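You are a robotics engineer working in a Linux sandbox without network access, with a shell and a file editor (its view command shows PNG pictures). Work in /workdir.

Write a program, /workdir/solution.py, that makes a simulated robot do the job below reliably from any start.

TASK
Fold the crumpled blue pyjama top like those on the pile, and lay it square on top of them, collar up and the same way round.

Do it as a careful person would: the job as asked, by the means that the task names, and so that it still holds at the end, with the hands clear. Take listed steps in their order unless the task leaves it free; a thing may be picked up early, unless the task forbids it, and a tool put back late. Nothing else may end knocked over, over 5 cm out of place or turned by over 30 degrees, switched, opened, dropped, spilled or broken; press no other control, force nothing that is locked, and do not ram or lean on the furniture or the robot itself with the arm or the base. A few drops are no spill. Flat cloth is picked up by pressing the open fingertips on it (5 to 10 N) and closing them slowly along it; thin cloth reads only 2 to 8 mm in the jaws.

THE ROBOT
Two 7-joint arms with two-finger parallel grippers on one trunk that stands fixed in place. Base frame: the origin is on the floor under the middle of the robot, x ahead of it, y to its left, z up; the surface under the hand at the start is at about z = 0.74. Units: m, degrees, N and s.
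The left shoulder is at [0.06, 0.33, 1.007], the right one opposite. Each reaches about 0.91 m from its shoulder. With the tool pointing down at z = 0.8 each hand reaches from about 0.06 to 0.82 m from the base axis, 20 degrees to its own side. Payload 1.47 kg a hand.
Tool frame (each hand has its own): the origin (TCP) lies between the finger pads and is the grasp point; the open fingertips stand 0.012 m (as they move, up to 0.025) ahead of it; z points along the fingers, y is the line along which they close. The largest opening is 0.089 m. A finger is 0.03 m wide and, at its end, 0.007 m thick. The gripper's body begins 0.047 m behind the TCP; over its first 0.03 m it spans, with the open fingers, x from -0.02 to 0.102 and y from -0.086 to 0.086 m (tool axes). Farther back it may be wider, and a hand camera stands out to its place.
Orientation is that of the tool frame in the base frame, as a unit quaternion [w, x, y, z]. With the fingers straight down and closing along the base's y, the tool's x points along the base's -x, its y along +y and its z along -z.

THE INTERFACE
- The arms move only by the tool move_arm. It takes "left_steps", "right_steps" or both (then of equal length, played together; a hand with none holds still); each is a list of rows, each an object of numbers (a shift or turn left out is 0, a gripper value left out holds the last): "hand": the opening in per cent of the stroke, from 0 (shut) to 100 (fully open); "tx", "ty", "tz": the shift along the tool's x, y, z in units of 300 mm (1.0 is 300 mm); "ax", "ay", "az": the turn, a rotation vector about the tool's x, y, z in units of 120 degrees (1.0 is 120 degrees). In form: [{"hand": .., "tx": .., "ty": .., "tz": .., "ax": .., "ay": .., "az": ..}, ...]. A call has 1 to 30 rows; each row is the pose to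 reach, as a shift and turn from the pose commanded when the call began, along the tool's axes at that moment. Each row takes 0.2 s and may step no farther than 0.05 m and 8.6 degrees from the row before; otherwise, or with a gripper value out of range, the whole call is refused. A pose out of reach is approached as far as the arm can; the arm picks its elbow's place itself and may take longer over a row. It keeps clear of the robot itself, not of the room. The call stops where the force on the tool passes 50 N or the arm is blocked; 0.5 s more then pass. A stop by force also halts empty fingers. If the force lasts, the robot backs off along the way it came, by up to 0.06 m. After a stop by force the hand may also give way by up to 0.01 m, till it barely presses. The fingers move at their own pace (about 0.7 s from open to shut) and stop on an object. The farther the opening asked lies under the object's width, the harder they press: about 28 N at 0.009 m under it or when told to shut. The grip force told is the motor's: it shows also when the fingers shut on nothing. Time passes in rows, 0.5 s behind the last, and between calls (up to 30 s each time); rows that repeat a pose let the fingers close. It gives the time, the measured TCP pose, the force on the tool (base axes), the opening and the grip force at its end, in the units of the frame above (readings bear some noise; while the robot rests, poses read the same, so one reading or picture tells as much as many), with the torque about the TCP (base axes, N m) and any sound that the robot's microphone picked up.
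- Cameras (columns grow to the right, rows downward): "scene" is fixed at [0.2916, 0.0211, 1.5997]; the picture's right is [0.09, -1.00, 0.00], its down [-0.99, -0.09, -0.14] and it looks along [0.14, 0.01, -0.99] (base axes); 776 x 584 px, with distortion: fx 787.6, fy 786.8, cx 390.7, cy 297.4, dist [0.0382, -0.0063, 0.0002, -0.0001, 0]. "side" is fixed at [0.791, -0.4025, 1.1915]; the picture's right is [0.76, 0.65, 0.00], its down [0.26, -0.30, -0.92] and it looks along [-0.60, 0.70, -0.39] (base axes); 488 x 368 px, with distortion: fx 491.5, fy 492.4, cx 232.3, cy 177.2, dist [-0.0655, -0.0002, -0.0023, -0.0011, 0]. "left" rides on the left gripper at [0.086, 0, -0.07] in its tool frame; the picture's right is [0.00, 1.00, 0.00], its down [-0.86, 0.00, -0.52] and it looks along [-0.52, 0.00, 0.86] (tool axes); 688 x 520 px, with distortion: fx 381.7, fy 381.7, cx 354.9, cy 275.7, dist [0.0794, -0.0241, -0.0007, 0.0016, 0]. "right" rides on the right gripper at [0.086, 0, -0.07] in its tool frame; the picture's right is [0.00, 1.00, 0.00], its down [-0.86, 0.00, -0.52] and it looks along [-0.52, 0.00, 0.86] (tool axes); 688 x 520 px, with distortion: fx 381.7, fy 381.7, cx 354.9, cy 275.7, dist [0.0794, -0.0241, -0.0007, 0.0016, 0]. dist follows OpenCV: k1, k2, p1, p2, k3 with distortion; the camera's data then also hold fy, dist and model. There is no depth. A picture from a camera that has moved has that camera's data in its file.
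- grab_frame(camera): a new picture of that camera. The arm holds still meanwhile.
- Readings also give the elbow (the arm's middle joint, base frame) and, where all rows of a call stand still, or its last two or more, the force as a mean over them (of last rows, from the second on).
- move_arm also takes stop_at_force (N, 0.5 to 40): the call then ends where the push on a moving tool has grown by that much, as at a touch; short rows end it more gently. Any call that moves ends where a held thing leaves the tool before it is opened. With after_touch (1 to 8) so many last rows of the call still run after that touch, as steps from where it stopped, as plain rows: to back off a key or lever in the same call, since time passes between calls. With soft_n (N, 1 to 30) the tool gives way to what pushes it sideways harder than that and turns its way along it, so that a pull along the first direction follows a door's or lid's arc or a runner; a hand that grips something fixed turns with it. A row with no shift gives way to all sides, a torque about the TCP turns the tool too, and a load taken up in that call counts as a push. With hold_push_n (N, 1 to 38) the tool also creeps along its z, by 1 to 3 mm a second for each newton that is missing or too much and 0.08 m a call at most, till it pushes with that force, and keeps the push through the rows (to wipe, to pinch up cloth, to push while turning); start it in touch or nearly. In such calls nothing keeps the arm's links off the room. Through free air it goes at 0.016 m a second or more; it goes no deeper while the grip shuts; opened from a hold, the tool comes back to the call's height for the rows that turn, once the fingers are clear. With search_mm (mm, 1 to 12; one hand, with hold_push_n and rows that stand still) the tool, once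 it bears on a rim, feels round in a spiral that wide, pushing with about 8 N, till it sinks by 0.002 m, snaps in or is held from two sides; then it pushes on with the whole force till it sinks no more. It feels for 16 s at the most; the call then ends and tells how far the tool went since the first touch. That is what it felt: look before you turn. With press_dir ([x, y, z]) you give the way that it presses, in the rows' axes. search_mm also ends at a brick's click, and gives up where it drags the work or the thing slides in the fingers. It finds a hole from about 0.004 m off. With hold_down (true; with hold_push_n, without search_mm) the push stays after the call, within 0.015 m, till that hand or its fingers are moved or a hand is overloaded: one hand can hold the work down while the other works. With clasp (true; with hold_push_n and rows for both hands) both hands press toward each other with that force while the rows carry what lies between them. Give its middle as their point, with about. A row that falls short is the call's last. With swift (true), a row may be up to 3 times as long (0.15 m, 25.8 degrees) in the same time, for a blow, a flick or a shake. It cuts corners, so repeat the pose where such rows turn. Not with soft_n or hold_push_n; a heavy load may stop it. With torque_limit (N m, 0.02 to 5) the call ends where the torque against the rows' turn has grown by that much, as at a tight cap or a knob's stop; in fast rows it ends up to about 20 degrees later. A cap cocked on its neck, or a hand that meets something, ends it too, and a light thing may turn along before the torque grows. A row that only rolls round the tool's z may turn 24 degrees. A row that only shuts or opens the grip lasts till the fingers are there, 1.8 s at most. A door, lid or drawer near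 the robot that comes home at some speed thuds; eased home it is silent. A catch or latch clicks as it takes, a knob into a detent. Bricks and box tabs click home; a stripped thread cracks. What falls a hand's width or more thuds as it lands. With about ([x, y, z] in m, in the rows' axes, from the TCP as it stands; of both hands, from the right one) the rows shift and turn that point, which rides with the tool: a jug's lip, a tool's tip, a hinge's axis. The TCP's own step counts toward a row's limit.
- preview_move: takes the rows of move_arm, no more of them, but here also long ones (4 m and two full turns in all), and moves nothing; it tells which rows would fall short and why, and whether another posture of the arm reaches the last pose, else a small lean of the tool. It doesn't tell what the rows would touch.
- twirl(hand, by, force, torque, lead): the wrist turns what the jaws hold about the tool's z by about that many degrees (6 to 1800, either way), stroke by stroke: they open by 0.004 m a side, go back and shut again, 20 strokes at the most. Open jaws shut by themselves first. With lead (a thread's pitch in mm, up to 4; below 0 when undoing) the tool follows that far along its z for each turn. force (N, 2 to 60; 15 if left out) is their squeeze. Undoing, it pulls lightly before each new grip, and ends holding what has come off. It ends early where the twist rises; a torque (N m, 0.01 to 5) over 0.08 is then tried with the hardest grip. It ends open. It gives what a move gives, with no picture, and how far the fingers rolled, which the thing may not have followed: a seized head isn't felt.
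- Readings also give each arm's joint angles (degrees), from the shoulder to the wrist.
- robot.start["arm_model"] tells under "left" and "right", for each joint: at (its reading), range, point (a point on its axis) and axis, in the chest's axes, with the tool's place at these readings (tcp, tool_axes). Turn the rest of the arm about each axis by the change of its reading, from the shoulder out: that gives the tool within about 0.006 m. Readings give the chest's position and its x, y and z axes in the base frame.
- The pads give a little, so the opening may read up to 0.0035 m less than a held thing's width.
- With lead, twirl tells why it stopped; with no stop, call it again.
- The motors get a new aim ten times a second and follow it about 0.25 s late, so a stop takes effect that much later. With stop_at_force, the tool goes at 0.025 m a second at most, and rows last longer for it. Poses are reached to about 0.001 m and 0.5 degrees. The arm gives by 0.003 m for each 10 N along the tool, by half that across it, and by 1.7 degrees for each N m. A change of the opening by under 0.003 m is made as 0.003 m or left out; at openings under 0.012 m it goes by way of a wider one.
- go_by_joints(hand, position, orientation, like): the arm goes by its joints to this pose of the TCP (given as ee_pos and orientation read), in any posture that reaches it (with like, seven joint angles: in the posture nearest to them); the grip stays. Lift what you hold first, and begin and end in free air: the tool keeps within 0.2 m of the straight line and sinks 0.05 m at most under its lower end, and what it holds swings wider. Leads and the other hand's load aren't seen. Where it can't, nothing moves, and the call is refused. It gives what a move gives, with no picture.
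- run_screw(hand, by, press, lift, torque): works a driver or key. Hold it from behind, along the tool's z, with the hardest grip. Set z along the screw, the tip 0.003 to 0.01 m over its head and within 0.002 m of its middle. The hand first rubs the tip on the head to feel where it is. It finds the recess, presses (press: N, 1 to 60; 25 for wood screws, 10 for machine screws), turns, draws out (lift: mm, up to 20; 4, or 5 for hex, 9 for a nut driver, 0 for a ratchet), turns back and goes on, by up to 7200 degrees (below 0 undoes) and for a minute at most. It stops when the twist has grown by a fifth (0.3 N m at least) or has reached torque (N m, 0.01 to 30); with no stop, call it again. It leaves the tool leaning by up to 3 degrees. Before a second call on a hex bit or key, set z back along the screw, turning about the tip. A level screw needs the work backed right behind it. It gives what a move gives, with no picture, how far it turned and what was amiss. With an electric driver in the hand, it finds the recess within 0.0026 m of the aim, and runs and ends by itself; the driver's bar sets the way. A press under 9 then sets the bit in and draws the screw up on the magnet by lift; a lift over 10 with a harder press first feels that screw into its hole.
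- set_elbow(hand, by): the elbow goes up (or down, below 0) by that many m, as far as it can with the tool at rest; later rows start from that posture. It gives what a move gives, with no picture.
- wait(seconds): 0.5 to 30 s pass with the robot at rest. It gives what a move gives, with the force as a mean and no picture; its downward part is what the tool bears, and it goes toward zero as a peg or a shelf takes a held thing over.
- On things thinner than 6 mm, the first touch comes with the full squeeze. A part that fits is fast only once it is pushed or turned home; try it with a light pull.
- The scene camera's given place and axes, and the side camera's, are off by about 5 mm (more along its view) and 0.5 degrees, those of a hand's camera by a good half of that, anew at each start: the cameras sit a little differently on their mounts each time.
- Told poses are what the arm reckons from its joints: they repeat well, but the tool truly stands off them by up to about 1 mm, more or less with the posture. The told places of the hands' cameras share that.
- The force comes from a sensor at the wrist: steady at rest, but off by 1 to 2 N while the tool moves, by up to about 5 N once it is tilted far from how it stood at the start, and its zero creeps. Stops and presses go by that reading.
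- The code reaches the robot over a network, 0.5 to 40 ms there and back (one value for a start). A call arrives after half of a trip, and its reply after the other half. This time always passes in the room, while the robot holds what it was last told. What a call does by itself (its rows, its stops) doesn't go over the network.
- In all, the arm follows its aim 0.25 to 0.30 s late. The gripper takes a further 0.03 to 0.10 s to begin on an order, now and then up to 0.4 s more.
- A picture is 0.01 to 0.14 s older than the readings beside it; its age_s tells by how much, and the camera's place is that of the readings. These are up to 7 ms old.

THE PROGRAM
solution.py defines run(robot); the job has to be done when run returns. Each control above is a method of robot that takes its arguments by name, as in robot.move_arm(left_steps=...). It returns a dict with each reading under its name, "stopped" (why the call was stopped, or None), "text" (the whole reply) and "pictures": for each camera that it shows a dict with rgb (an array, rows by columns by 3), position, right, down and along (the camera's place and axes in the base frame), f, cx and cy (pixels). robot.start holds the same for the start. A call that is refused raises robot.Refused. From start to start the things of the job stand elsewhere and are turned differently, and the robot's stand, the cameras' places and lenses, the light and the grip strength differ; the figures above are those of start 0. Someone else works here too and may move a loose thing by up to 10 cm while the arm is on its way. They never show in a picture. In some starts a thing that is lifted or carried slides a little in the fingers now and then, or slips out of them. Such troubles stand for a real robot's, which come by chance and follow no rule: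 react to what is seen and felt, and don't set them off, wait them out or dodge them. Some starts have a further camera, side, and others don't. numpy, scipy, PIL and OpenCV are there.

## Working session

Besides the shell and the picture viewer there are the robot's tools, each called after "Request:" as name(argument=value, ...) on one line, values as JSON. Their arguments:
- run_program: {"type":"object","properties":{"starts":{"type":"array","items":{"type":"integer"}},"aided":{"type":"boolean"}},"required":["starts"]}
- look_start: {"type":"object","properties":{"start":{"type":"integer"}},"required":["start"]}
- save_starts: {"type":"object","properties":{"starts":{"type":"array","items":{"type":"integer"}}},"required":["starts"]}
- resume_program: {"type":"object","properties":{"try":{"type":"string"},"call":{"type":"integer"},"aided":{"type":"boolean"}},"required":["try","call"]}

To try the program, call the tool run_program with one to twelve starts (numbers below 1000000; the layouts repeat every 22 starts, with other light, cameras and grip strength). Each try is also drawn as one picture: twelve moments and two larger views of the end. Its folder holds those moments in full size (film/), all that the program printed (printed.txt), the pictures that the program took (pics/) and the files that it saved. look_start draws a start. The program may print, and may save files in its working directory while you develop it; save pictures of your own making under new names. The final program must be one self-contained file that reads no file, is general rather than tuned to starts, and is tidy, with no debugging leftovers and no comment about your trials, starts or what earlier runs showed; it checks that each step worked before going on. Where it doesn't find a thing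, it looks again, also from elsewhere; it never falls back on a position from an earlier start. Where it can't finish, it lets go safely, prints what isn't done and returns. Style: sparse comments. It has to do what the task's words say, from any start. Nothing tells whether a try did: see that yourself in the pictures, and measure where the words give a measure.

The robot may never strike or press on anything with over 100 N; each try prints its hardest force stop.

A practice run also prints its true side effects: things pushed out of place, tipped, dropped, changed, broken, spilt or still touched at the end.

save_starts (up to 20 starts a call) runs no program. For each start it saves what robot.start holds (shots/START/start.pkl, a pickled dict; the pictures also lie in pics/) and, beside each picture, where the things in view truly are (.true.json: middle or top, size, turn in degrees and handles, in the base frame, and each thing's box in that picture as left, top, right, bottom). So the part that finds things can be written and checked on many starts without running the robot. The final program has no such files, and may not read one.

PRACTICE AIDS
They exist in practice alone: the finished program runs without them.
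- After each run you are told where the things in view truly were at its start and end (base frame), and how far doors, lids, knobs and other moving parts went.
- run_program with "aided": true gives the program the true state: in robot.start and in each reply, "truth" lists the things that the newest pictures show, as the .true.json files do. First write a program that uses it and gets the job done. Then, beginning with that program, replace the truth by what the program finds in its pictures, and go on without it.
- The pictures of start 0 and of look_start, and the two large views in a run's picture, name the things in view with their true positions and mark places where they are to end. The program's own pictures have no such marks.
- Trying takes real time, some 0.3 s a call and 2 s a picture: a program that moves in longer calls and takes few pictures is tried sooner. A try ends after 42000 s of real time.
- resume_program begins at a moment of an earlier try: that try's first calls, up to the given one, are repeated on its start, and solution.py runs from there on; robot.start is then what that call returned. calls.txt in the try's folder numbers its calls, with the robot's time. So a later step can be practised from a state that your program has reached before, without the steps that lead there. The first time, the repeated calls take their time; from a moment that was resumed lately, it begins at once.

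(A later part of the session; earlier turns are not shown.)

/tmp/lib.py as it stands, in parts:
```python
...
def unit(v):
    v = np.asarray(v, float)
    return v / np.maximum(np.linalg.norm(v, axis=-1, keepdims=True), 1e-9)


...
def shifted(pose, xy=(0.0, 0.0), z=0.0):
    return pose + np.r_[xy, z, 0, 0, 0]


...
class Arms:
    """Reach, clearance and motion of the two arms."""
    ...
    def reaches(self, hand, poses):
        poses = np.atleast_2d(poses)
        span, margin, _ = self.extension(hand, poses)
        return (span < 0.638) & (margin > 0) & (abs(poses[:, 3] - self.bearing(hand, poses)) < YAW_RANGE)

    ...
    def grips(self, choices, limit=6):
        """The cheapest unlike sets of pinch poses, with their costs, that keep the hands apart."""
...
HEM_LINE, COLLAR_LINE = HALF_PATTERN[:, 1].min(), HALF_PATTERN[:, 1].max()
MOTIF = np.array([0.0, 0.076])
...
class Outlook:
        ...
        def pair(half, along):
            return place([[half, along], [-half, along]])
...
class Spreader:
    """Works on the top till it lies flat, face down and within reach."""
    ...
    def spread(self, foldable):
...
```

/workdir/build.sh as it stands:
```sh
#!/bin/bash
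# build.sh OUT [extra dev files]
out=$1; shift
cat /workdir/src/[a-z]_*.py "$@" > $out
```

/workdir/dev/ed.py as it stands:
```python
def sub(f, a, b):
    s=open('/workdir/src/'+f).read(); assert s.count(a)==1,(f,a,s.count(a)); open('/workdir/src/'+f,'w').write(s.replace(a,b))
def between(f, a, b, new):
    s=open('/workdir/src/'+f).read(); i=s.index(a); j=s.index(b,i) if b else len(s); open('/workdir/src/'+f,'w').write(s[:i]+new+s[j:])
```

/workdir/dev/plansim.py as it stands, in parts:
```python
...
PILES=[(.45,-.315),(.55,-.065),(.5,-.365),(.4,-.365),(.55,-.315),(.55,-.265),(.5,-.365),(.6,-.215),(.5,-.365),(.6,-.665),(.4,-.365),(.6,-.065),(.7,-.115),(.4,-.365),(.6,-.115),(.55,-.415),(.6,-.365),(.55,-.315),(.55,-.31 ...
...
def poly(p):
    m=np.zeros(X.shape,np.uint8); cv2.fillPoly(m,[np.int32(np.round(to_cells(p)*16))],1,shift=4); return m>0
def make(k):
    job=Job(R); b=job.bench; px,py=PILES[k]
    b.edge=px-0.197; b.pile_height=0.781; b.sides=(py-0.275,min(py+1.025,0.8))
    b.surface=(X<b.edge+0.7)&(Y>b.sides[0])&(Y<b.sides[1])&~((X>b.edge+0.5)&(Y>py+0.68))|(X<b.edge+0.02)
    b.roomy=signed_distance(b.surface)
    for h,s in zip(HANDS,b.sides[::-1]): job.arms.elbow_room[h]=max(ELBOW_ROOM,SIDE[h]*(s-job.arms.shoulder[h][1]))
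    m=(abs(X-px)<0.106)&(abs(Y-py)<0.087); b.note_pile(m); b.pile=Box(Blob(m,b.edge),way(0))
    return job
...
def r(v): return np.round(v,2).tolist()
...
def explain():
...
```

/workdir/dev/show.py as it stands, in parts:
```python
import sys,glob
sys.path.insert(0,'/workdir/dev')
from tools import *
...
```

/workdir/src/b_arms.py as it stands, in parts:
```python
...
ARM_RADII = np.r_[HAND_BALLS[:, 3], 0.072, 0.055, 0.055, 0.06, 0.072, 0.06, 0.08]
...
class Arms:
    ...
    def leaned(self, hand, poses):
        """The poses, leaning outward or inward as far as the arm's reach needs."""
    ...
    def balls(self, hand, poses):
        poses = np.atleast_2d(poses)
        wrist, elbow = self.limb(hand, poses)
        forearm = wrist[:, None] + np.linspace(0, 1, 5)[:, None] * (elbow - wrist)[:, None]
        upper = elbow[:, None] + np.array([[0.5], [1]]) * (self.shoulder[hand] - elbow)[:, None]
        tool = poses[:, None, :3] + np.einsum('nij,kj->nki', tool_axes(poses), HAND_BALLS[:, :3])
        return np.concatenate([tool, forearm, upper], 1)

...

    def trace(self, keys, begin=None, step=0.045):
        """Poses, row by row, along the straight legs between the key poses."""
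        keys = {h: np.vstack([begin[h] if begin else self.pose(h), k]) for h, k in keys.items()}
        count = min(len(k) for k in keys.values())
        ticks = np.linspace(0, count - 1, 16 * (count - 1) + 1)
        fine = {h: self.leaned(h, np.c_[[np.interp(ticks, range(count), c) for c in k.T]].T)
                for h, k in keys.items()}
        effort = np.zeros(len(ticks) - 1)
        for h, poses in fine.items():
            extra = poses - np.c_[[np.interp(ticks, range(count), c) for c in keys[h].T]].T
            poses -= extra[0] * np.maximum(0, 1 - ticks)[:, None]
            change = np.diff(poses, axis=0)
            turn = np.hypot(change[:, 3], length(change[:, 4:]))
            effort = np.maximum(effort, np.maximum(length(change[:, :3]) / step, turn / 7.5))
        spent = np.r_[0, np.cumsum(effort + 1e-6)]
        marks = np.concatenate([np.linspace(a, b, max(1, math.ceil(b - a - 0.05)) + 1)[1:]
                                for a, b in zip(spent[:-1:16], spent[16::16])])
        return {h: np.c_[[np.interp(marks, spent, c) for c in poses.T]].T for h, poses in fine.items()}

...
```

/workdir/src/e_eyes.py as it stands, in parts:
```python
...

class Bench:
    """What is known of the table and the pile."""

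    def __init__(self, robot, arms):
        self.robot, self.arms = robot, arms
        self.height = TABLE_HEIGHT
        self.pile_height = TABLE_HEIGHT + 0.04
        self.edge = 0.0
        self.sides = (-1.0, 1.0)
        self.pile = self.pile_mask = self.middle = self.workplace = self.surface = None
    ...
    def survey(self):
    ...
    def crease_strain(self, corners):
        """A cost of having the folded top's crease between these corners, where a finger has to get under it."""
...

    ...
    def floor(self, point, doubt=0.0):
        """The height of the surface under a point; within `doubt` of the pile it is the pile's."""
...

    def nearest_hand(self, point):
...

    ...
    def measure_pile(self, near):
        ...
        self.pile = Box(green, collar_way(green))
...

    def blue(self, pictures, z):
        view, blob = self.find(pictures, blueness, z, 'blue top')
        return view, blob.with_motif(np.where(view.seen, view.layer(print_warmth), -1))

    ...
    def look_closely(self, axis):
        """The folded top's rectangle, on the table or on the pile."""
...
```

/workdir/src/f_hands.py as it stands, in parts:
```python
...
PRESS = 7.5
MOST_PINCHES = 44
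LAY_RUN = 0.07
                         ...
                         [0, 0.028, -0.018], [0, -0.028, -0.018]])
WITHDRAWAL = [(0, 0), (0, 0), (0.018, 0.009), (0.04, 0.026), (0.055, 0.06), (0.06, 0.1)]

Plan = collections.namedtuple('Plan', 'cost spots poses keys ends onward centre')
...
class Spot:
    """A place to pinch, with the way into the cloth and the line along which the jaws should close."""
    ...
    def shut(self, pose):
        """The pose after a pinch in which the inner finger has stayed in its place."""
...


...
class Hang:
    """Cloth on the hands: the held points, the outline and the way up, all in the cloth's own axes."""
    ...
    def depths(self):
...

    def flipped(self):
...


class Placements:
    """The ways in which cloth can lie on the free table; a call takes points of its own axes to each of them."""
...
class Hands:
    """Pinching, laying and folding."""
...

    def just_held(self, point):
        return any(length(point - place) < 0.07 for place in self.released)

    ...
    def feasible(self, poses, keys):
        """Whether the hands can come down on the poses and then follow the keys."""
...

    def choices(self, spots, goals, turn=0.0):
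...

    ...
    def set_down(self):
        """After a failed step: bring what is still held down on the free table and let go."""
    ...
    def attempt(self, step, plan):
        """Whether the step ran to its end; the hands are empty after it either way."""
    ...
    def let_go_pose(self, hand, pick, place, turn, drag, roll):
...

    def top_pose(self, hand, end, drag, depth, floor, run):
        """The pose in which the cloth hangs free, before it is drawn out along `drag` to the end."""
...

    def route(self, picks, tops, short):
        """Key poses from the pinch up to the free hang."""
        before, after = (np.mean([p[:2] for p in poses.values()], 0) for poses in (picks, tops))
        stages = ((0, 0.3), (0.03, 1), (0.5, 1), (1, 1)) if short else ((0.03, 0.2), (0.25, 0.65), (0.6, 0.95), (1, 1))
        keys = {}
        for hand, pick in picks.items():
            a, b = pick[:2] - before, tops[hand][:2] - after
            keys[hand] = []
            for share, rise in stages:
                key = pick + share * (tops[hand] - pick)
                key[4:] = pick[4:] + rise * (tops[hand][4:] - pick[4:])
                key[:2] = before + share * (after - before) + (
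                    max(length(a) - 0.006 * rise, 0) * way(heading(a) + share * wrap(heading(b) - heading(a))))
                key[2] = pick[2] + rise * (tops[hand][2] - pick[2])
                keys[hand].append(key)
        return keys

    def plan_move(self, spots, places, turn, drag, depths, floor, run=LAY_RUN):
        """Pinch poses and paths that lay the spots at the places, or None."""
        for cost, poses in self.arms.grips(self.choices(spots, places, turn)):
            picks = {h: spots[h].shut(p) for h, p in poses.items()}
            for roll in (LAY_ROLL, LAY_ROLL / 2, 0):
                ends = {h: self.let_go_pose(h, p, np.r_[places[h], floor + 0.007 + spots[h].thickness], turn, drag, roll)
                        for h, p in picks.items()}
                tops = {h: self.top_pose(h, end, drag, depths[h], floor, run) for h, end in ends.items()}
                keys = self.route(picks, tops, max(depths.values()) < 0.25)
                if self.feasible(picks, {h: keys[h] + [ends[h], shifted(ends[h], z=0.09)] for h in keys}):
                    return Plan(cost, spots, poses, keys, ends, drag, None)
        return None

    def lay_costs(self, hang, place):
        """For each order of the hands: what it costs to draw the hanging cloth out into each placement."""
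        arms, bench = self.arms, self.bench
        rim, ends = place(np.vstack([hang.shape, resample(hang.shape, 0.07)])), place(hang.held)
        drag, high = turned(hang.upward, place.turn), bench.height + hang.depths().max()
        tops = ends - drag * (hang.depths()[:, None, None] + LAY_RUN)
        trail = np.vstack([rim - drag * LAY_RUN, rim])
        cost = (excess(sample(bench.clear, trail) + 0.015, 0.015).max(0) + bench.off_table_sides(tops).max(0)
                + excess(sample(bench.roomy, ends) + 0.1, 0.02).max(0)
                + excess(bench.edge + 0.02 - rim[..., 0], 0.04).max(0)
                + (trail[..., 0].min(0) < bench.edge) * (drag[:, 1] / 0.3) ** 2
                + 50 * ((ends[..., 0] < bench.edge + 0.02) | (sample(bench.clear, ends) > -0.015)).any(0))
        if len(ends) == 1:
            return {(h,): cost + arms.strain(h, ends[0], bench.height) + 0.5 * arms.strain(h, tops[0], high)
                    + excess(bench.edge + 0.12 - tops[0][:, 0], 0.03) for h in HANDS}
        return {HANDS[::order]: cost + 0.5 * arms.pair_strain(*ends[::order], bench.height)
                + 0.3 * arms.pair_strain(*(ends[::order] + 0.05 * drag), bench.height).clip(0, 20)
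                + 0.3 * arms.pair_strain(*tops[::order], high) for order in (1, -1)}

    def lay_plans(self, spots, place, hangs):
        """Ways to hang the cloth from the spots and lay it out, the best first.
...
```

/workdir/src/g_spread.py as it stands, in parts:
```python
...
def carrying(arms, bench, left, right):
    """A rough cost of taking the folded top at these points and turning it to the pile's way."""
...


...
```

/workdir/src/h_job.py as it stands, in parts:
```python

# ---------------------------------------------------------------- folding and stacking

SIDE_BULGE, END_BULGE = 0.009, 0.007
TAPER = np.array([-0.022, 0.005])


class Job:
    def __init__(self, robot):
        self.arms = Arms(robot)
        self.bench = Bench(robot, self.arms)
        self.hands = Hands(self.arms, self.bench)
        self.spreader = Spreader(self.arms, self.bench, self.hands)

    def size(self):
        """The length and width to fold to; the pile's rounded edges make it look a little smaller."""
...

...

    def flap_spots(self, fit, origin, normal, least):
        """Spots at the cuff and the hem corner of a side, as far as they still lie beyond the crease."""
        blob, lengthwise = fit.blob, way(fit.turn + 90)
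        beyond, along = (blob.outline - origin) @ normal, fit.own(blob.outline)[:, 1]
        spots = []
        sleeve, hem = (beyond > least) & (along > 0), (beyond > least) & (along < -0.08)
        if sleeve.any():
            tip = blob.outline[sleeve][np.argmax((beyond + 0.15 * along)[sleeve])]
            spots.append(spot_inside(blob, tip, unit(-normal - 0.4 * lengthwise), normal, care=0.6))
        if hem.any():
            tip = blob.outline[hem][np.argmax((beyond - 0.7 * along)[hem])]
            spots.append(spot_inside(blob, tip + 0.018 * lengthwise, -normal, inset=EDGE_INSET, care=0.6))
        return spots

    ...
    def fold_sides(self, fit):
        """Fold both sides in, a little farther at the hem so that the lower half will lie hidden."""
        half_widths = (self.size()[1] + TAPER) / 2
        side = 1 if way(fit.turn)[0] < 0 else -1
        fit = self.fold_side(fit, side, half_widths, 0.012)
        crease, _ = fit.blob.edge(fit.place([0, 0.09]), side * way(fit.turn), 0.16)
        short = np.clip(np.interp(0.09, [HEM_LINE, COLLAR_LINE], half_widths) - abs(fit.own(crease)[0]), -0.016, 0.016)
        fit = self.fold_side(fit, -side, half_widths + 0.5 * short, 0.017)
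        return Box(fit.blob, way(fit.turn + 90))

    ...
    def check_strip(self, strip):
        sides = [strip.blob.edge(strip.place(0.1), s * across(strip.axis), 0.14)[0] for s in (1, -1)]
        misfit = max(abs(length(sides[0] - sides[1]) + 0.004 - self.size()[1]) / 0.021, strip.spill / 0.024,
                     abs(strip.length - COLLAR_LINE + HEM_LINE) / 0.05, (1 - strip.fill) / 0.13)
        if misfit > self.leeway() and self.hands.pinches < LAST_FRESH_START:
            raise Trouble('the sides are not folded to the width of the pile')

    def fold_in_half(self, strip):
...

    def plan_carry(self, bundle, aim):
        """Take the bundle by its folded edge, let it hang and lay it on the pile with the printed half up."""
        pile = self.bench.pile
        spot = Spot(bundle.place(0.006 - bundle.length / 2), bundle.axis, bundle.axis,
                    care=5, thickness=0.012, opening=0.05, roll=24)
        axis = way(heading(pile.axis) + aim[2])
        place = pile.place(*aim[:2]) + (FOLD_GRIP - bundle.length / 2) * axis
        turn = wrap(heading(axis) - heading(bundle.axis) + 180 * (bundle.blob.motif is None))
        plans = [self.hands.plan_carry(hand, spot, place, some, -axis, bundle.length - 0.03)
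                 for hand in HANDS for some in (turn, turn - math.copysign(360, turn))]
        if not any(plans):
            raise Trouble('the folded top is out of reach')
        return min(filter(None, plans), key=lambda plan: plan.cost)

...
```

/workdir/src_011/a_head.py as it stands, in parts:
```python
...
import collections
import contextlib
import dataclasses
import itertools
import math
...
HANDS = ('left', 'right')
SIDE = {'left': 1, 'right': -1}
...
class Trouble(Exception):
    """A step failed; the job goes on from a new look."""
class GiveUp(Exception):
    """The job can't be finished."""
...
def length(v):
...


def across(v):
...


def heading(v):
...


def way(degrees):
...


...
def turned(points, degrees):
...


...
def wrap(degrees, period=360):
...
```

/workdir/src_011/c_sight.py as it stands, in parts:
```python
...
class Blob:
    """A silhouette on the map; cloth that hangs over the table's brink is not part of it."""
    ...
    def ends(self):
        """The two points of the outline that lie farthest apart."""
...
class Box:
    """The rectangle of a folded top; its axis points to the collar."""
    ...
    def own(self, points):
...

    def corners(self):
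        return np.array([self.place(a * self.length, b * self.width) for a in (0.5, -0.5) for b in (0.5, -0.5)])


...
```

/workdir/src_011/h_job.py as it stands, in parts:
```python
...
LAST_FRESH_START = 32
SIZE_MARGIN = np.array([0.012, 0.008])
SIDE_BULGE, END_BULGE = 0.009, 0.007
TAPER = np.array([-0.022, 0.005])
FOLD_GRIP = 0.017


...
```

```bash
cd /workdir; cat > /tmp/e2.py <<'E'
import sys; sys.path.insert(0,'/workdir/dev')
from ed import *
import os,re
s=open('/workdir/src/h_job.py').read()
i=s.index('class Job:'); j=s.index('    def flap_spots'); k=s.index('    def plan_carry')
fold='''
# ---------------------------------------------------------------- folding

SIDE_BULGE, END_BULGE = 0.009, 0.007
TAPER = np.array([-0.022, 0.005])


class Folder:
    """Folds the flat top: both sides in, then the hem up."""

    def __init__(self, bench, hands):
        self.bench, self.hands = bench, hands

'''+s[j:k].rstrip()+'\n'
fold=fold.replace('self.size()','self.bench.fold_size()').replace('self.leeway() and self.hands.pinches < LAST_FRESH_START','self.hands.leeway() and self.hands.can_start_anew()')
open('/workdir/src/h_fold.py','w').write(fold+'\n')
os.remove('/workdir/src/h_job.py')
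sub('e_eyes.py','''
class Bench:''','''
SIZE_MARGIN = np.array([0.012, 0.008])


class Bench:''')
sub('e_eyes.py','''    def blue(self, pictures, z):''','''    def fold_size(self):
        """The length and width to fold to; the pile's rounded edges make it look a little smaller."""
        return np.array([self.pile.length, self.pile.width]) + SIZE_MARGIN

    def blue(self, pictures, z):''')
sub('f_hands.py','MOST_PINCHES = 44','LAST_FRESH_START, MOST_PINCHES = 32, 44')
sub('f_hands.py','''    def just_held(self, point):''','''    def can_start_anew(self):
        return self.pinches < LAST_FRESH_START

    def leeway(self):
        """A factor on the limits of neatness that grows as the steps run out."""
        return np.interp(self.pinches, [14, LAST_FRESH_START], [1.0, 1.3])

    def just_held(self, point):''')
sub('c_sight.py','''    def corners(self):''','''    def moved(self, centre, axis):
        box = copy.copy(self)
        box.centre, box.axis = centre, axis
        return box

    def corners(self):''')
sub('a_head.py','import contextlib\n','import contextlib\nimport copy\n')
E
python /tmp/e2.py
cat > src/i_stack.py <<'E'

# ---------------------------------------------------------------- stacking

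CREASE_GRIP, SIDE_GRIP, CORNER_INSET = 0.017, 0.03, 0.022
UNROLLING = 0.012
# Ways to lay the folded top down, the best first: how far beside the pile's middle, how far askew the hands
# come in, and how far the top slides.
Landing = collections.namedtuple('Landing', 'aside skew run')
LANDINGS = [Landing(0, 0, 0.06), Landing(0, 0, 0.03), Landing(0.004, 3, 0.02),
            *(Landing(aside, 0, 0.03) for aside in (0.04, 0.07, 0.1, *np.arange(0.25, 0.45, 0.03)))]


class Stacker:
    """Carries the folded top by both ends of its crease and lays it on the pile, front up."""

    def __init__(self, arms, bench, hands):
        self.arms, self.bench, self.hands = arms, bench, hands
        self.aim = np.zeros(3)

    def on_pile(self, point):
        return self.bench.floor(point, 0.03) > self.bench.height

    def crease_spots(self, bundle):
        """Spots at the ends of the crease, the one to the left of the axis first."""
        inset, roll = (0.012, 0) if self.on_pile(bundle.centre) else (0.006, 24)
        return [Spot(bundle.place(inset - bundle.length / 2, side * (bundle.width / 2 - CORNER_INSET)), bundle.axis,
                     bundle.axis, care=2, thickness=0.012, opening=0.05, roll=roll) for side in (1, -1)]

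    def destination(self, bundle, landing):
        """The top's middle, the places of both hands, the way they draw, and their poses where the top hangs."""
        bench, pile = self.bench, self.bench.pile
        side = np.sign(pile.own(bench.workplace)[1])
        centre, axis = pile.place(*self.aim[:2] + [0, side * landing.aside]), turned(pile.axis, self.aim[2])
        crease = centre + (CREASE_GRIP - (bundle.length + UNROLLING) / 2) * axis
        places = {h: crease + SIDE[h] * (bundle.width / 2 - CORNER_INSET) * across(axis) for h in HANDS}
        drag = -turned(axis, side * landing.skew)
        tops = {h: self.hands.top_pose(h, np.r_[place, 0, heading(axis) + 90 * SIDE[h], 0, 0], drag,
                                       bundle.length - 0.03, bench.floor(centre, 0.03), landing.run)
                for h, place in places.items()}
        return centre, places, drag, tops

    def landings(self, bundle):
        """The nearest landings that both arms reach."""
        def reached(landing):
            return all(self.arms.reaches(h, top)[0] for h, top in self.destination(bundle, landing)[3].items())
        within = list(filter(reached, LANDINGS))
        return [landing for landing in within if landing.aside <= within[0].aside + (0.031 if within[0].aside > 0.01 else 0.01)]

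    def plan_carry(self, bundle, face, landings):
        """The step that lays the top down the pile's way; `face` is 1 if its front is up now, else -1."""
        spots = dict(zip(HANDS[::face], self.crease_spots(bundle)))
        for landing in landings:
            centre, places, drag, tops = self.destination(bundle, landing)
            turn = wrap(heading(places['left'] - places['right']) - heading(spots['left'].point - spots['right'].point))
            for hand, top in tops.items():
                spots[hand].lean = turned(0.7 * (top[4:] @ across(drag)) * across(drag), -turn)
            plan = self.hands.plan_move(spots, places, turn, drag, dict.fromkeys(HANDS, bundle.length - 0.03),
                                        self.bench.floor(centre, 0.03), landing.run)
            if plan:
                return plan._replace(centre=centre)
        return None

    def plan_turn(self, bundle, face, landings):
        """A step that lays the top on the free table so that it can be carried from there."""
        place, half = Placements(self.bench), np.array([bundle.length, bundle.width]) / 2
        held = np.array([[CREASE_GRIP - half[0], side * (half[1] - CORNER_INSET)] for side in (1, -1)])
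        hang = Hang(held, half * [[1, 1], [1, -1], [-1, -1], [-1, 1]], way(180))
        found = []
        for new_face in (1, -1):
            laid = hang if new_face == face else hang.flipped()
            picks = place(laid.held)
            later = (carrying(self.arms, self.bench, *picks[::face]) + self.bench.crease_strain(place(laid.shape[2:]))
                     + (new_face < 0))
            for plan in itertools.islice(self.hands.lay_plans(self.crease_spots(bundle), place, [(laid, later)]), 6):
                onward = self.plan_carry(bundle.moved(plan.centre, -plan.onward), new_face, landings)
                found.append((plan.cost + (onward.cost if onward else 100), plan))
                if onward:
                    break
        if not found:
            raise Trouble('the folded top is out of reach')
        return min(found, key=lambda pair: pair[0])[1]

    def plan_drag(self, bundle):
        """Where only one arm reaches the pile: its hand takes the top by a side and draws it there."""
        bench, pile = self.bench, self.bench.pile
        side, hand = np.sign(pile.own(bundle.centre)[1]), bench.nearest_hand(pile.centre)
        inward, drag = side * across(bundle.axis), -side * across(pile.axis)
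        climbs = not self.on_pile(bundle.centre)
        spot = Spot(bundle.centre + (0.012 - bundle.width / 2) * inward, inward, inward,
                    care=5, thickness=0.008, opening=0.056, roll=6 * climbs)
        width = bundle.width if climbs else bench.fold_size()[1]
        place, turn = pile.centre + (width / 2 - SIDE_GRIP) * drag, wrap(heading(pile.axis) - heading(bundle.axis))
        for cost, poses in self.arms.grips(self.hands.choices({hand: spot}, {hand: place}, turn)):
            pick = spot.shut(poses[hand])
            end = self.hands.let_go_pose(hand, pick, np.r_[place, bench.pile_height + 0.016], turn, drag, 20)
            lifted = np.r_[pick[:2], bench.pile_height + 0.045 if climbs else end[2], pick[3], end[4:]]
            keys = {hand: [lifted, shifted(end, -0.025 * drag, lifted[2] - end[2])]}
            if self.hands.feasible({hand: pick}, {hand: keys[hand] + [end, shifted(end, z=0.09)]}):
                return Plan(cost, {hand: spot}, poses, keys, {hand: end}, drag, pile.centre)
        return None

    def next_step(self, bundle):
        """The plan that is due, and the way the top's axis will point after it."""
        pile, landings = self.bench.pile, self.landings(bundle)
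        if not landings:
            raise GiveUp('the pile is out of reach')
        face, (along, aside) = 1 if bundle.blob.motif is not None else -1, abs(pile.own(bundle.centre))
        if (landings[0].aside > 0.01 and face > 0 and along < 0.03 and aside < landings[-1].aside + 0.04
                and bundle.axis @ pile.axis > 0.97 and (plan := self.plan_drag(bundle))):
            return plan, pile.axis
        plan = self.plan_carry(bundle, face, landings) or self.plan_turn(bundle, face, landings)
        return plan, -plan.onward

    def shape_fault(self, bundle):
        """How far the bundle is from a neat one of the pile's size; the limit is 1."""
        return max(abs([bundle.length, bundle.width] - self.bench.fold_size()).max() / 0.021,
                   bundle.spill / 0.012, (1 - bundle.fill) / 0.13)

    def place_fault(self, top):
        """How far the top is from lying square on the pile, front up and collar to collar; the limit is 1."""
        if top.blob.motif is None:
            return np.inf
        pile, half = self.bench.pile, self.bench.fold_size() / 2
        motif = top.own(top.blob.motif) - [top.length / 2 - COLLAR_LINE + MOTIF[1], 0]
        return max((abs(pile.own(top.blob.outline)) - half).max() / 0.012,
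                   (half - abs(pile.own(top.corners()))).max() / 0.018,
                   abs(wrap(heading(top.axis) - heading(pile.axis))) / 6, abs(motif).max() / 0.028)

    def stack(self, bundle):
        bench, hands, self.aim = self.bench, self.hands, np.zeros(3)
        bench.measure_pile(bench.pile.centre)
        for tries in range(7):
            if self.shape_fault(bundle) > 1.8 and hands.can_start_anew():
                break
            plan, axis = self.next_step(bundle)
            laid = hands.attempt(hands.carry, plan)
            bundle = bench.look_closely(axis if laid else bundle.axis)
            if laid and length(plan.centre - bench.pile.centre) < 0.03:
                if max(self.shape_fault(bundle), self.place_fault(bundle)) < max(hands.leeway(), 1 + 0.05 * tries):
                    return
                off = np.r_[bench.pile.own(bundle.centre), wrap(heading(bundle.axis) - heading(bench.pile.axis))]
                self.aim -= 0.5 * np.clip(off, [-0.02, -0.015, -6], [0.02, 0.015, 6])
        raise Trouble('the top does not lie neatly on the pile')

E
cat > src/j_job.py <<'E'

# ---------------------------------------------------------------- the job

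class Job:
    def __init__(self, robot):
        self.arms = Arms(robot)
        self.bench = Bench(robot, self.arms)
        self.hands = Hands(self.arms, self.bench)
        self.spreader = Spreader(self.arms, self.bench, self.hands)
        self.folder = Folder(self.bench, self.hands)
        self.stacker = Stacker(self.arms, self.bench, self.hands)

    def run(self):
        surveyed = False
        for _ in range(8):
            try:
                if not surveyed:
                    self.bench.survey()
                    surveyed = True
                flat = self.spreader.spread(self.folder.foldable)
                return self.stacker.stack(self.folder.fold_in_half(self.folder.fold_sides(flat)))
            except Trouble as trouble:
                reason = trouble
                self.hands.set_down()
            if not self.hands.can_start_anew():
                break
        raise GiveUp(reason)


def run(robot):
    job = Job(robot)
    try:
        job.run()
    except (GiveUp, Trouble, robot.Refused) as reason:
        job.hands.set_down()
        print('The top is not folded and stacked:', reason)
E
./build.sh /tmp/lib.py
cat > dev/t_stack.py <<'E'
import sys; sys.path.insert(0,'/workdir/dev')
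from plansim import *
def box(job,c,a,front):
    ax=way(a); bl=Blob(poly([c+u*ax+s*across(ax) for u,s in ((-0.107,0.09),(0.107,0.09),(0.107,-0.09),(-0.107,-0.09))]),job.bench.edge)
    if front: bl.motif=c
    return Box(bl,ax)
def sh(p): return ' '.join(f"{h[0]}({v[0]:.2f},{v[1]:.2f} {v[3]:.0f} {v[4]:.0f},{v[5]:.0f})" for h,v in sorted(p.items()))
def chain(k,c,a,verbose=False):
    job=make(k); st=job.stacker; front=False; out=[]
    for n in range(5):
        b=box(job,c,a,front); t=time.time()
        try: p,ax=st.next_step(b)
        except Trouble as e: out.append('TROUBLE'); break
        if len(p.ends)==2:
            s0=np.sign(across(b.axis)@(p.spots['left'].point-p.spots['right'].point)); s1=np.sign(across(ax)@(p.ends['left'][:2]-p.ends['right'][:2])); front^=bool(s0!=s1)
        c,a=p.centre,heading(ax); out.append(f"{'DRAG ' if len(p.ends)==1 else ''}{p.cost:.0f}>{r(c)}@{a:.0f}{'u' if front else 'd'} {time.time()-t:.0f}s")
        if verbose: out.append('\n     '+sh(p.poses)+' top '+sh({h:v[-1] for h,v in p.keys.items()})+' end '+sh(p.ends)+'\n')
        if length(c-job.bench.pile.centre)<0.02: break
    return out
if __name__=='__main__':
  for k in map(int,sys.argv[1].split(',')):
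    job=make(k); w=job.bench.workplace
    print('L',k,PILES[k],'work',r(w),[tuple(np.round(l,3).tolist()) for l in job.stacker.landings(box(job,w,0,0))])
    for a in map(float,sys.argv[2].split(',')):
        c=np.array([max(job.bench.edge+0.16+0.1*math.cos(math.radians(a)),0.5+0.1*math.cos(math.radians(a))),w[1]])
        print('  ',r(c),a,*chain(k,c,a,len(sys.argv)>3),flush=True)
E
python dev/t_stack.py 0,3,16,20,21,9,12 0,90 v
```

```text
L 0 (0.45, -0.315) work [0.5, 0.01] [(0.0, 0.0, 0.06), (0.0, 0.0, 0.03), (0.004, 3.0, 0.02)]
   [0.6, 0.01] 0.0 6>[0.44, 0.06]@90d 16s 
     l(0.50,0.08 -90 12,-15) r(0.50,-0.06 -75 6,22) top l(0.38,0.24 0 15,-0) r(0.50,0.24 15 -18,31) end l(0.37,-0.03 0 15,30) r(0.51,-0.03 15 -22,30)
 6>[0.44, 0.06]@90d 27s 
     l(0.37,-0.04 0 15,24) r(0.51,-0.04 0 -20,24) top l(0.37,0.24 0 15,-0) r(0.50,0.24 0 -16,30) end l(0.37,-0.03 0 15,30) r(0.51,-0.03 0 -20,30)
 6>[0.44, 0.06]@90d 17s 
     l(0.37,-0.04 0 15,24) r(0.51,-0.04 0 -20,24) top l(0.37,0.24 0 15,-0) r(0.50,0.24 0 -16,30) end l(0.37,-0.03 0 15,30) r(0.51,-0.03 0 -20,30)
 6>[0.44, 0.06]@90d 19s 
     l(0.37,-0.04 0 15,24) r(0.51,-0.04 0 -20,24) top l(0.37,0.24 0 15,-0) r(0.50,0.24 0 -16,30) end l(0.37,-0.03 0 15,30) r(0.51,-0.03 0 -20,30)
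 6>[0.44, 0.06]@90d 25s 
     l(0.37,-0.04 0 15,24) r(0.51,-0.04 0 -20,24) top l(0.37,0.24 0 15,-0) r(0.50,0.24 0 -16,30) end l(0.37,-0.03 0 15,30) r(0.51,-0.03 0 -20,30)

   [0.5, 0.01] 90.0 5>[0.44, 0.0]@130d 14s 
     l(0.57,-0.09 -30 -9,5) r(0.43,-0.09 -15 24,-6) top l(0.37,0.18 10 -6,-5) r(0.27,0.09 25 18,16) end l(0.55,-0.02 10 -18,9) r(0.44,-0.11 25 -1,39)
 2>[0.5, 0.04]@160d 7s 
     l(0.56,-0.03 40 -19,-0) r(0.45,-0.12 40 -0,31) top l(0.35,0.16 70 -6,-15) r(0.31,0.04 70 7,19) end l(0.61,0.07 70 -26,-8) r(0.56,-0.05 70 -21,29)
 3>[0.45, -0.32]@0u 0s 
     l(0.62,0.07 -110 -20,-19) r(0.57,-0.06 55 -5,34) top l(0.60,-0.25 -90 17,-22) r(0.60,-0.38 75 0,31) end l(0.35,-0.25 -90 17,-20) r(0.35,-0.39 75 16,31)

L 3 (0.4, -0.365) work [0.5, 0.0] [(0.0, 0.0, 0.06), (0.0, 0.0, 0.03), (0.004, 3.0, 0.02)]
   [0.6, 0.0] 0.0 7>[0.42, -0.06]@-90d 17s 
     l(0.50,0.07 75 6,-22) r(0.50,-0.07 60 14,3) top l(0.48,-0.24 -15 -20,-29) r(0.35,-0.24 -30 3,-0) end l(0.49,0.03 -15 -22,-15) r(0.35,0.03 -30 3,-15)
 4>[0.4, -0.37]@0u 1s 
     l(0.35,0.04 -0 10,-0) r(0.49,0.04 -15 -27,-5) top l(0.55,-0.31 -90 29,-15) r(0.55,-0.43 -105 0,27) end l(0.30,-0.30 -90 15,-10) r(0.30,-0.43 -105 15,27)

   [0.5, 0.0] 90.0 TROUBLE
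L 16 (0.6, -0.365) work [0.6, 0.0] [(0.004, 3.0, 0.02)]
   [0.66, 0.0] 0.0 7>[0.57, -0.06]@-90d 18s 
     l(0.56,0.07 90 12,-15) r(0.56,-0.07 90 12,20) top l(0.64,-0.24 -0 -2,-52) r(0.51,-0.24 -0 20,-0) end l(0.64,0.03 -0 -14,-6) r(0.50,0.03 -0 20,-0)
 8>[0.6, -0.36]@3u 1s 
     l(0.51,0.04 45 19,-5) r(0.64,0.04 30 0,0) top l(0.71,-0.29 -45 53,-28) r(0.71,-0.41 -60 1,0) end l(0.50,-0.29 -45 31,-17) r(0.50,-0.43 -60 19,1)

   [0.56, 0.0] 90.0 9>[0.54, 0.04]@90d 32s 
     l(0.50,-0.10 -15 27,5) r(0.63,-0.10 0 -25,24) top l(0.48,0.22 -15 26,-0) r(0.60,0.22 0 -12,51) end l(0.47,-0.05 -15 26,1) r(0.61,-0.05 0 -22,6)
 9>[0.54, 0.04]@90d 28s 
     l(0.48,-0.06 -15 27,5) r(0.61,-0.06 0 -25,24) top l(0.48,0.22 -15 26,-0) r(0.60,0.22 0 -12,51) end l(0.47,-0.05 -15 26,1) r(0.61,-0.05 0 -22,6)
 9>[0.54, 0.04]@90d 17s 
     l(0.48,-0.06 -15 27,5) r(0.61,-0.06 0 -25,24) top l(0.48,0.22 -15 26,-0) r(0.60,0.22 0 -12,51) end l(0.47,-0.05 -15 26,1) r(0.61,-0.05 0 -22,6)
 9>[0.54, 0.04]@90d 17s 
     l(0.48,-0.06 -15 27,5) r(0.61,-0.06 0 -25,24) top l(0.48,0.22 -15 26,-0) r(0.60,0.22 0 -12,51) end l(0.47,-0.05 -15 26,1) r(0.61,-0.05 0 -22,6)
 9>[0.54, 0.04]@90d 18s 
     l(0.48,-0.06 -15 27,5) r(0.61,-0.06 0 -25,24) top l(0.48,0.22 -15 26,-0) r(0.60,0.22 0 -12,51) end l(0.47,-0.05 -15 26,1) r(0.61,-0.05 0 -22,6)

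L 20 (0.45, -0.515) work [0.5, 0.0] [(0.07, 0.0, 0.03), (0.1, 0.0, 0.03)]
   [0.6, 0.0] 0.0 7>[0.41, -0.08]@-90d 6s 
     l(0.50,0.07 75 6,-22) r(0.50,-0.07 60 14,3) top l(0.47,-0.26 -15 -21,-31) r(0.34,-0.26 -30 3,-0) end l(0.48,0.01 -15 -22,-15) r(0.34,0.01 -30 3,-15)
 2>[0.45, -0.45]@0u 0s 
     l(0.34,0.02 -0 5,-12) r(0.48,0.02 -15 -30,-16) top l(0.57,-0.39 -90 49,-27) r(0.57,-0.51 -105 0,30) end l(0.35,-0.38 -90 21,-8) r(0.35,-0.51 -105 15,30)
 DRAG 0>[0.45, -0.52]@0u 0s 
     r(0.45,-0.52 0 0,0) top r(0.45,-0.55 0 0,20) end r(0.45,-0.58 0 0,20)

   [0.5, 0.0] 90.0 TROUBLE
L 21 (0.55, -0.615) work [0.55, 0.0] [(0.25, 0.0, 0.03), (0.28, 0.0, 0.03)]
   [0.61, 0.0] 0.0 6>[0.49, -0.06]@-90d 6s 
     l(0.51,0.07 75 6,-22) r(0.51,-0.07 90 12,15) top l(0.55,-0.24 -15 -15,-43) r(0.43,-0.24 -0 15,-0) end l(0.56,0.03 -15 -22,-15) r(0.42,0.03 -0 15,-15)
 4>[0.55, -0.37]@0u 1s 
     l(0.43,0.04 -15 14,-4) r(0.56,0.04 -0 -20,0) top l(0.67,-0.30 -105 47,-22) r(0.67,-0.43 -90 0,21) end l(0.45,-0.30 -105 30,-14) r(0.45,-0.43 -90 21,21)
 DRAG 0>[0.55, -0.62]@0u 0s 
     r(0.55,-0.44 0 0,6) top r(0.55,-0.65 0 0,20) end r(0.55,-0.68 0 0,20)

   [0.51, 0.0] 90.0 TROUBLE
L 9 (0.6, -0.665) work [0.6, 0.0] [(0.34, 0.0, 0.03), (0.37, 0.0, 0.03)]
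   [0.66, 0.0] 0.0 7>[0.54, -0.08]@-90d 9s 
     l(0.56,0.07 90 12,-15) r(0.56,-0.07 90 12,20) top l(0.61,-0.26 -0 -5,-51) r(0.48,-0.26 -0 20,-0) end l(0.61,0.01 -0 -15,-15) r(0.47,0.01 -0 20,-15)
 4>[0.6, -0.33]@0u 0s 
     l(0.48,0.02 15 24,6) r(0.61,0.02 -0 -10,0) top l(0.72,-0.27 -75 42,-28) r(0.72,-0.39 -90 1,10) end l(0.50,-0.26 -75 18,-22) r(0.50,-0.39 -90 15,10)
 DRAG 0>[0.6, -0.67]@0u 0s 
     r(0.60,-0.40 0 0,6) top r(0.60,-0.70 0 2,13) end r(0.60,-0.73 0 2,13)

   [0.56, 0.0] 90.0 13>[0.6, -0.04]@90d 16s 
     l(0.50,-0.10 -15 27,5) r(0.63,-0.10 0 -25,24) top l(0.54,0.14 -15 27,-0) r(0.66,0.14 0 -6,48) end l(0.53,-0.13 -15 27,-0) r(0.67,-0.13 0 -16,13)
 TROUBLE
L 12 (0.7, -0.115) work [0.7, 0.21] [(0.0, 0.0, 0.06), (0.0, 0.0, 0.03), (0.004, 3.0, 0.02)]
   [0.76, 0.21] 0.0 12>[0.69, 0.14]@90u 26s 
     l(0.66,0.27 75 21,-11) r(0.66,0.14 75 4,14) top l(0.75,0.32 -15 7,-0) r(0.63,0.32 -15 20,38) end l(0.76,0.05 -15 6,-17) r(0.62,0.05 -15 13,24)
 TROUBLE
   [0.66, 0.21] 90.0 TROUBLE
```

```bash
cd /workdir; cat > /tmp/e3.py <<'E'
import sys; sys.path.insert(0,'/workdir/dev')
from ed import *
between('f_hands.py','    def route(self','    def plan_move(','''    def route(self, picks, tops, turn, stages):
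        """Key poses from the pinch up to the free hang; a stage holds the shares of way, turn, lean and height."""
        before, after = (np.mean([p[:2] for p in poses.values()], 0) for poses in (picks, tops))
        keys = {}
        for hand, pick in picks.items():
            top, a = tops[hand], pick[:2] - before
            swing, keys[hand] = wrap(heading(top[:2] - after) - heading(a)), []
            for share, twist, lean, rise in stages:
                radius = max(length(a) - 0.006 * rise, 0)
                keys[hand].append(np.r_[
                    before + share * (after - before) + radius * way(heading(a) + twist * swing),
                    pick[2:4] + [rise, twist] * (top[2:4] - pick[2:4]),
                    (1 - lean) * turned(pick[4:], twist * turn) + lean * turned(top[4:], (twist - 1) * turn)])
        return keys

''')
sub('f_hands.py','keys = self.route(picks, tops, max(depths.values()) < 0.25)','keys = self.route(picks, tops, turn, SHORT_LIFT if max(depths.values()) < 0.25 else LONG_LIFT)')
sub('f_hands.py','WITHDRAWAL =','''LONG_LIFT = ((0.03, 0.03, 0.2, 0.2), (0.25, 0.25, 0.65, 0.65), (0.6, 0.6, 0.95, 0.95), (1, 1, 1, 1))
SHORT_LIFT = ((0, 0, 0, 0.3), (0.03, 0.03, 0, 1), (0.2, 0.45, 0.2, 1), (0.55, 0.85, 0.55, 1), (1, 1, 1, 1))
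WITHDRAWAL =''')
E
python /tmp/e3.py; ./build.sh /tmp/lib.py
cat > dev/t_feas.py <<'E'
import sys; sys.path.insert(0,'/workdir/dev')
from t_stack import *
import plansim
k=int(sys.argv[1]); job=make(k); st=job.stacker; w=job.bench.workplace
b0=box(job,w,0,0); L=st.landings(b0)
if len(sys.argv)>2: explain()
for tw in ([-110,-100,-90,-80,-60,60,70,80,90,100,110] if len(sys.argv)<3 else [float(sys.argv[2])]):
    ax=way(180-tw); row=[]
    for x in (0.42,0.54,0.66):
        for y in (-0.12,0,0.12,0.24):
            m=np.array([x,y]); b=b0.moved(m+0.1*ax,ax); sp=st.crease_spots(b)
            if len(sys.argv)>2 and (x,y)!=(float(sys.argv[3]),float(sys.argv[4])): continue
            p=st.plan_carry(b,-1,L[-1:]); rough=carrying(job.arms,job.bench,sp[1].point[None],sp[0].point[None])[0]
            row.append(f"{p.cost:3.0f}/{min(rough,99):2.0f}" if p else f"  -/{min(rough,99):2.0f}")
        row.append('|')
    print(f'{tw:5.0f}',*row,flush=True)
E
(python dev/t_feas.py 0 > /tmp/f0.txt &) ; python dev/t_feas.py 12; sleep 20; cat /tmp/f0.txt
```

```text
 -110   -/17   -/15   -/14   -/14 |   -/19   -/17   -/15   -/17 |   -/20   -/18   -/20   -/97 |
 -100   -/ 7   -/ 5   -/ 5   -/ 4 |   -/ 8   -/ 6   -/ 5   -/ 6 |   -/ 9   -/ 8   -/ 9   -/85 |
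  -90   -/ 3   -/ 2   -/ 1   -/ 1 |   -/ 3   -/ 2   -/ 1   -/ 2 |   -/ 4   -/ 3   -/ 4   -/77 |
  -80   -/ 2   -/ 1   -/ 1   -/ 1 |   -/ 2   -/ 1   -/ 1   -/ 1 |   -/ 3   -/ 2   -/ 3   -/72 |
  -60   2/ 0   3/ 0   -/ 0   4/ 0 |   -/ 1   -/ 0   -/ 0   -/ 1 |   5/ 1   6/ 0   -/ 1   -/64 |
   60   -/ 0   -/ 0   -/ 0   2/ 1 |   -/ 0   3/ 0   -/ 1   -/ 1 |   7/ 1   5/ 0   5/ 1   5/ 2 |
   70   -/ 0   -/ 0   -/ 1   -/ 2 |   -/ 0   4/ 1   -/ 1   -/ 2 |   9/ 1   -/ 1   -/ 1   4/ 3 |
   80   -/ 1   -/ 1   4/ 2   -/ 3 |   -/ 1   -/ 1   -/ 2   4/ 4 |   -/ 2   -/ 2   -/ 3   4/ 5 |
   90   -/ 1   -/ 2   -/ 3   -/ 5 |   -/ 1   -/ 2   -/ 3   -/ 6 |   -/ 4   -/ 3   -/ 4   7/ 7 |
  100   -/ 5   -/ 5   -/ 7   -/10 |   -/ 5   -/ 6   -/ 8   -/11 |   -/ 9   -/ 8   -/ 9   -/12 |
  110   -/14   -/15   -/17   -/21 |   -/15   -/17   -/19   -/22 |   -/20   -/18   -/20   -/24 |
 -110   -/18   -/15   -/14   -/14 |   -/19   -/17   -/15   -/17 |   -/20   -/18   -/20   -/98 |
 -100   -/ 7   -/ 5   -/ 5   -/ 4 |   -/ 8   -/ 6   -/ 5   -/ 7 |   -/ 9   -/ 8   -/ 9   -/85 |
  -90   3/ 3   -/ 2   -/ 1   -/ 1 |   -/ 4   -/ 2   -/ 2   -/ 2 |   -/ 4   -/ 3   -/ 5   -/77 |
  -80   3/ 2   -/ 1   5/ 1   -/ 1 |   3/ 2   -/ 1   -/ 1   -/ 1 |   -/ 3   -/ 2   -/ 3   -/73 |
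  -60   3/ 0   3/ 0   4/ 0   4/ 0 |   3/ 1   2/ 0   -/ 0   9/ 1 |   -/ 1   6/ 1   -/ 1   -/64 |
   60   -/ 0   -/ 0   -/ 0   -/ 1 |   6/ 0   4/ 0   -/ 1   -/ 1 |   -/ 1   6/ 1   4/ 1   6/ 2 |
   70   5/ 0   -/ 0   -/ 1   -/ 2 |   -/ 0   -/ 1   5/ 1   -/ 2 |   -/ 2  12/ 1   -/ 1   6/ 3 |
   80   -/ 1   -/ 1   -/ 2   -/ 3 |   -/ 1   -/ 1   5/ 2   -/ 4 |   -/ 3   9/ 2  10/ 3   -/ 5 |
   90   -/ 1   -/ 2   -/ 3   -/ 5 |   -/ 2   -/ 2   -/ 4   -/ 6 |   -/ 5   -/ 3   -/ 4   -/ 7 |
  100   -/ 5   -/ 5   -/ 7   -/10 |   -/ 5   -/ 6   -/ 8   -/11 |   -/ 9   -/ 8   -/ 9   -/12 |
  110   -/14   -/15   -/17   -/21 |   -/15   -/17   -/19   -/22 |   -/20   -/18   -/20   -/24 |
```

```bash
cd /workdir; cat > /tmp/e4.py <<'E'
import sys; sys.path.insert(0,'/workdir/dev')
from ed import *
sub('b_arms.py','''    def trace(self, keys''','''    def splayed(self, keys):
        """The key poses; those of two hands lean away from each other as far as room between the arms needs."""
        keys = {h: np.array(np.atleast_2d(poses)) for h, poses in keys.items()}
        for _ in range(16 * (len(keys) - 1)):
            keys = {h: self.leaned(h, poses) for h, poses in keys.items()}
            apart = self.balls('left', keys['left'])[:, :, None] - self.balls('right', keys['right'])[:, None]
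            lacking = np.maximum(0.028 + ARM_RADII[:, None] + ARM_RADII - length(apart), 0)
            if not lacking.any():
                break
            for hand, poses in keys.items():
                poses[:, 4:] -= 1.5 * SIDE[hand] * unit((unit(apart) * lacking[..., None]).sum((1, 2))[:, :2])
        return keys

    def trace(self, keys''')
between('f_hands.py','''                tops = {h: self.top_pose(''','''    def lay_costs(''','''                ends = {h: end[0] for h, end in self.arms.splayed(ends).items()}
                tops = {h: self.top_pose(h, end, drag, depths[h], floor, run) for h, end in ends.items()}
                stages = SHORT_LIFT if max(depths.values()) < 0.25 else LONG_LIFT
                keys = self.arms.splayed(self.route(picks, tops, turn, stages))
                if self.feasible(picks, {h: [*keys[h], ends[h], shifted(ends[h], z=0.09)] for h in keys}):
                    return Plan(cost, spots, poses, keys, ends, drag, None)
        return None

''')
E
python /tmp/e4.py; ./build.sh /tmp/lib.py; (python dev/t_feas.py 0 > /tmp/f0.txt &) ; time python dev/t_feas.py 12; sleep 10; cat /tmp/f0.txt
```

```text
 -110   3/17   2/15   5/14   -/14 |   -/19   -/17   -/15   -/17 |  15/20   -/18   -/20   -/97 |
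 -100   2/ 7   2/ 5   5/ 5   -/ 4 |   2/ 8   -/ 6  14/ 5   -/ 6 |  11/ 9  24/ 8  18/ 9   -/85 |
  -90   3/ 3   2/ 2   4/ 1   -/ 1 |   2/ 3   -/ 2   8/ 1  21/ 2 |   -/ 4  24/ 3  13/ 4   -/77 |
  -80   3/ 2   3/ 1   4/ 1   5/ 1 |   2/ 2   -/ 1   6/ 1  11/ 1 |   -/ 3   -/ 2  11/ 3   -/72 |
  -60   2/ 0   2/ 0   2/ 0   3/ 0 |   1/ 1   2/ 0   3/ 0   7/ 1 |   2/ 1   4/ 0   8/ 1  15/64 |
   60   2/ 0   2/ 0   2/ 0   2/ 1 |   3/ 0   3/ 0   2/ 1   2/ 1 |   7/ 1   5/ 0   3/ 1   3/ 2 |
   70   3/ 0   2/ 0   2/ 1   2/ 2 |   4/ 0   4/ 1   2/ 1   2/ 2 |   9/ 1   -/ 1   3/ 1   3/ 3 |
   80   4/ 1   3/ 1   2/ 2   2/ 3 |   4/ 1   3/ 1   3/ 2   2/ 4 |   -/ 2   -/ 2   4/ 3   3/ 5 |
   90   -/ 1   3/ 2   2/ 3   2/ 5 |   7/ 1   4/ 2   2/ 3   3/ 6 |   -/ 4   9/ 3   4/ 4   3/ 7 |
  100   7/ 5   -/ 5   3/ 7   2/10 |  11/ 5   -/ 6   4/ 8   3/11 |  28/ 9  12/ 8   8/ 9   6/12 |
  110   5/14   -/15   3/17   3/21 |  18/15   -/17   3/19   -/22 |  32/20   -/18   -/20   -/24 |
 -110   -/18   2/15   5/14   -/14 |   6/19   5/17   -/15   -/17 |   -/20  19/18   -/20   -/98 |
 -100   1/ 7   2/ 5   4/ 5   -/ 4 |   -/ 8   3/ 6  14/ 5  16/ 7 |   8/ 9  12/ 8  23/ 9   -/85 |
  -90   1/ 3   2/ 2   4/ 1   -/ 1 |   3/ 4   3/ 2   8/ 2  21/ 2 |   4/ 4   9/ 3  11/ 5   -/77 |
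  -80   1/ 2   2/ 1   4/ 1   5/ 1 |   1/ 2   3/ 1   6/ 1   8/ 1 |   4/ 3   7/ 2  11/ 3   -/73 |
  -60   1/ 0   1/ 0   2/ 0   2/ 0 |   1/ 1   2/ 0   2/ 0   6/ 1 |   2/ 1   4/ 1   7/ 1  17/64 |
   60   3/ 0   2/ 0   2/ 0   2/ 1 |   5/ 0   3/ 0   3/ 1   2/ 1 |   8/ 1   5/ 1   4/ 1   3/ 2 |
   70   3/ 0   3/ 0   3/ 1   2/ 2 |   5/ 0   4/ 1   3/ 1   2/ 2 |  11/ 2   9/ 1   5/ 1   3/ 3 |
   80   4/ 1   3/ 1   3/ 2   3/ 3 |   9/ 1   4/ 1   3/ 2   2/ 4 |  12/ 3   8/ 2   5/ 3   5/ 5 |
   90   5/ 1   3/ 2   3/ 3   3/ 5 |   9/ 2   4/ 2   3/ 4   3/ 6 |  12/ 5   9/ 3   5/ 4   4/ 7 |
  100   6/ 5   4/ 5   4/ 7   2/10 |  15/ 5   4/ 6   5/ 8   4/11 |  24/ 9  13/ 8   9/ 9   9/12 |
  110   5/14   3/15   4/17   2/21 |   -/15   7/17   4/19   5/22 |   -/20  19/18   -/20  10/24 |
real	0m53.408s
user	0m51.993s
sys	0m0.367s
```

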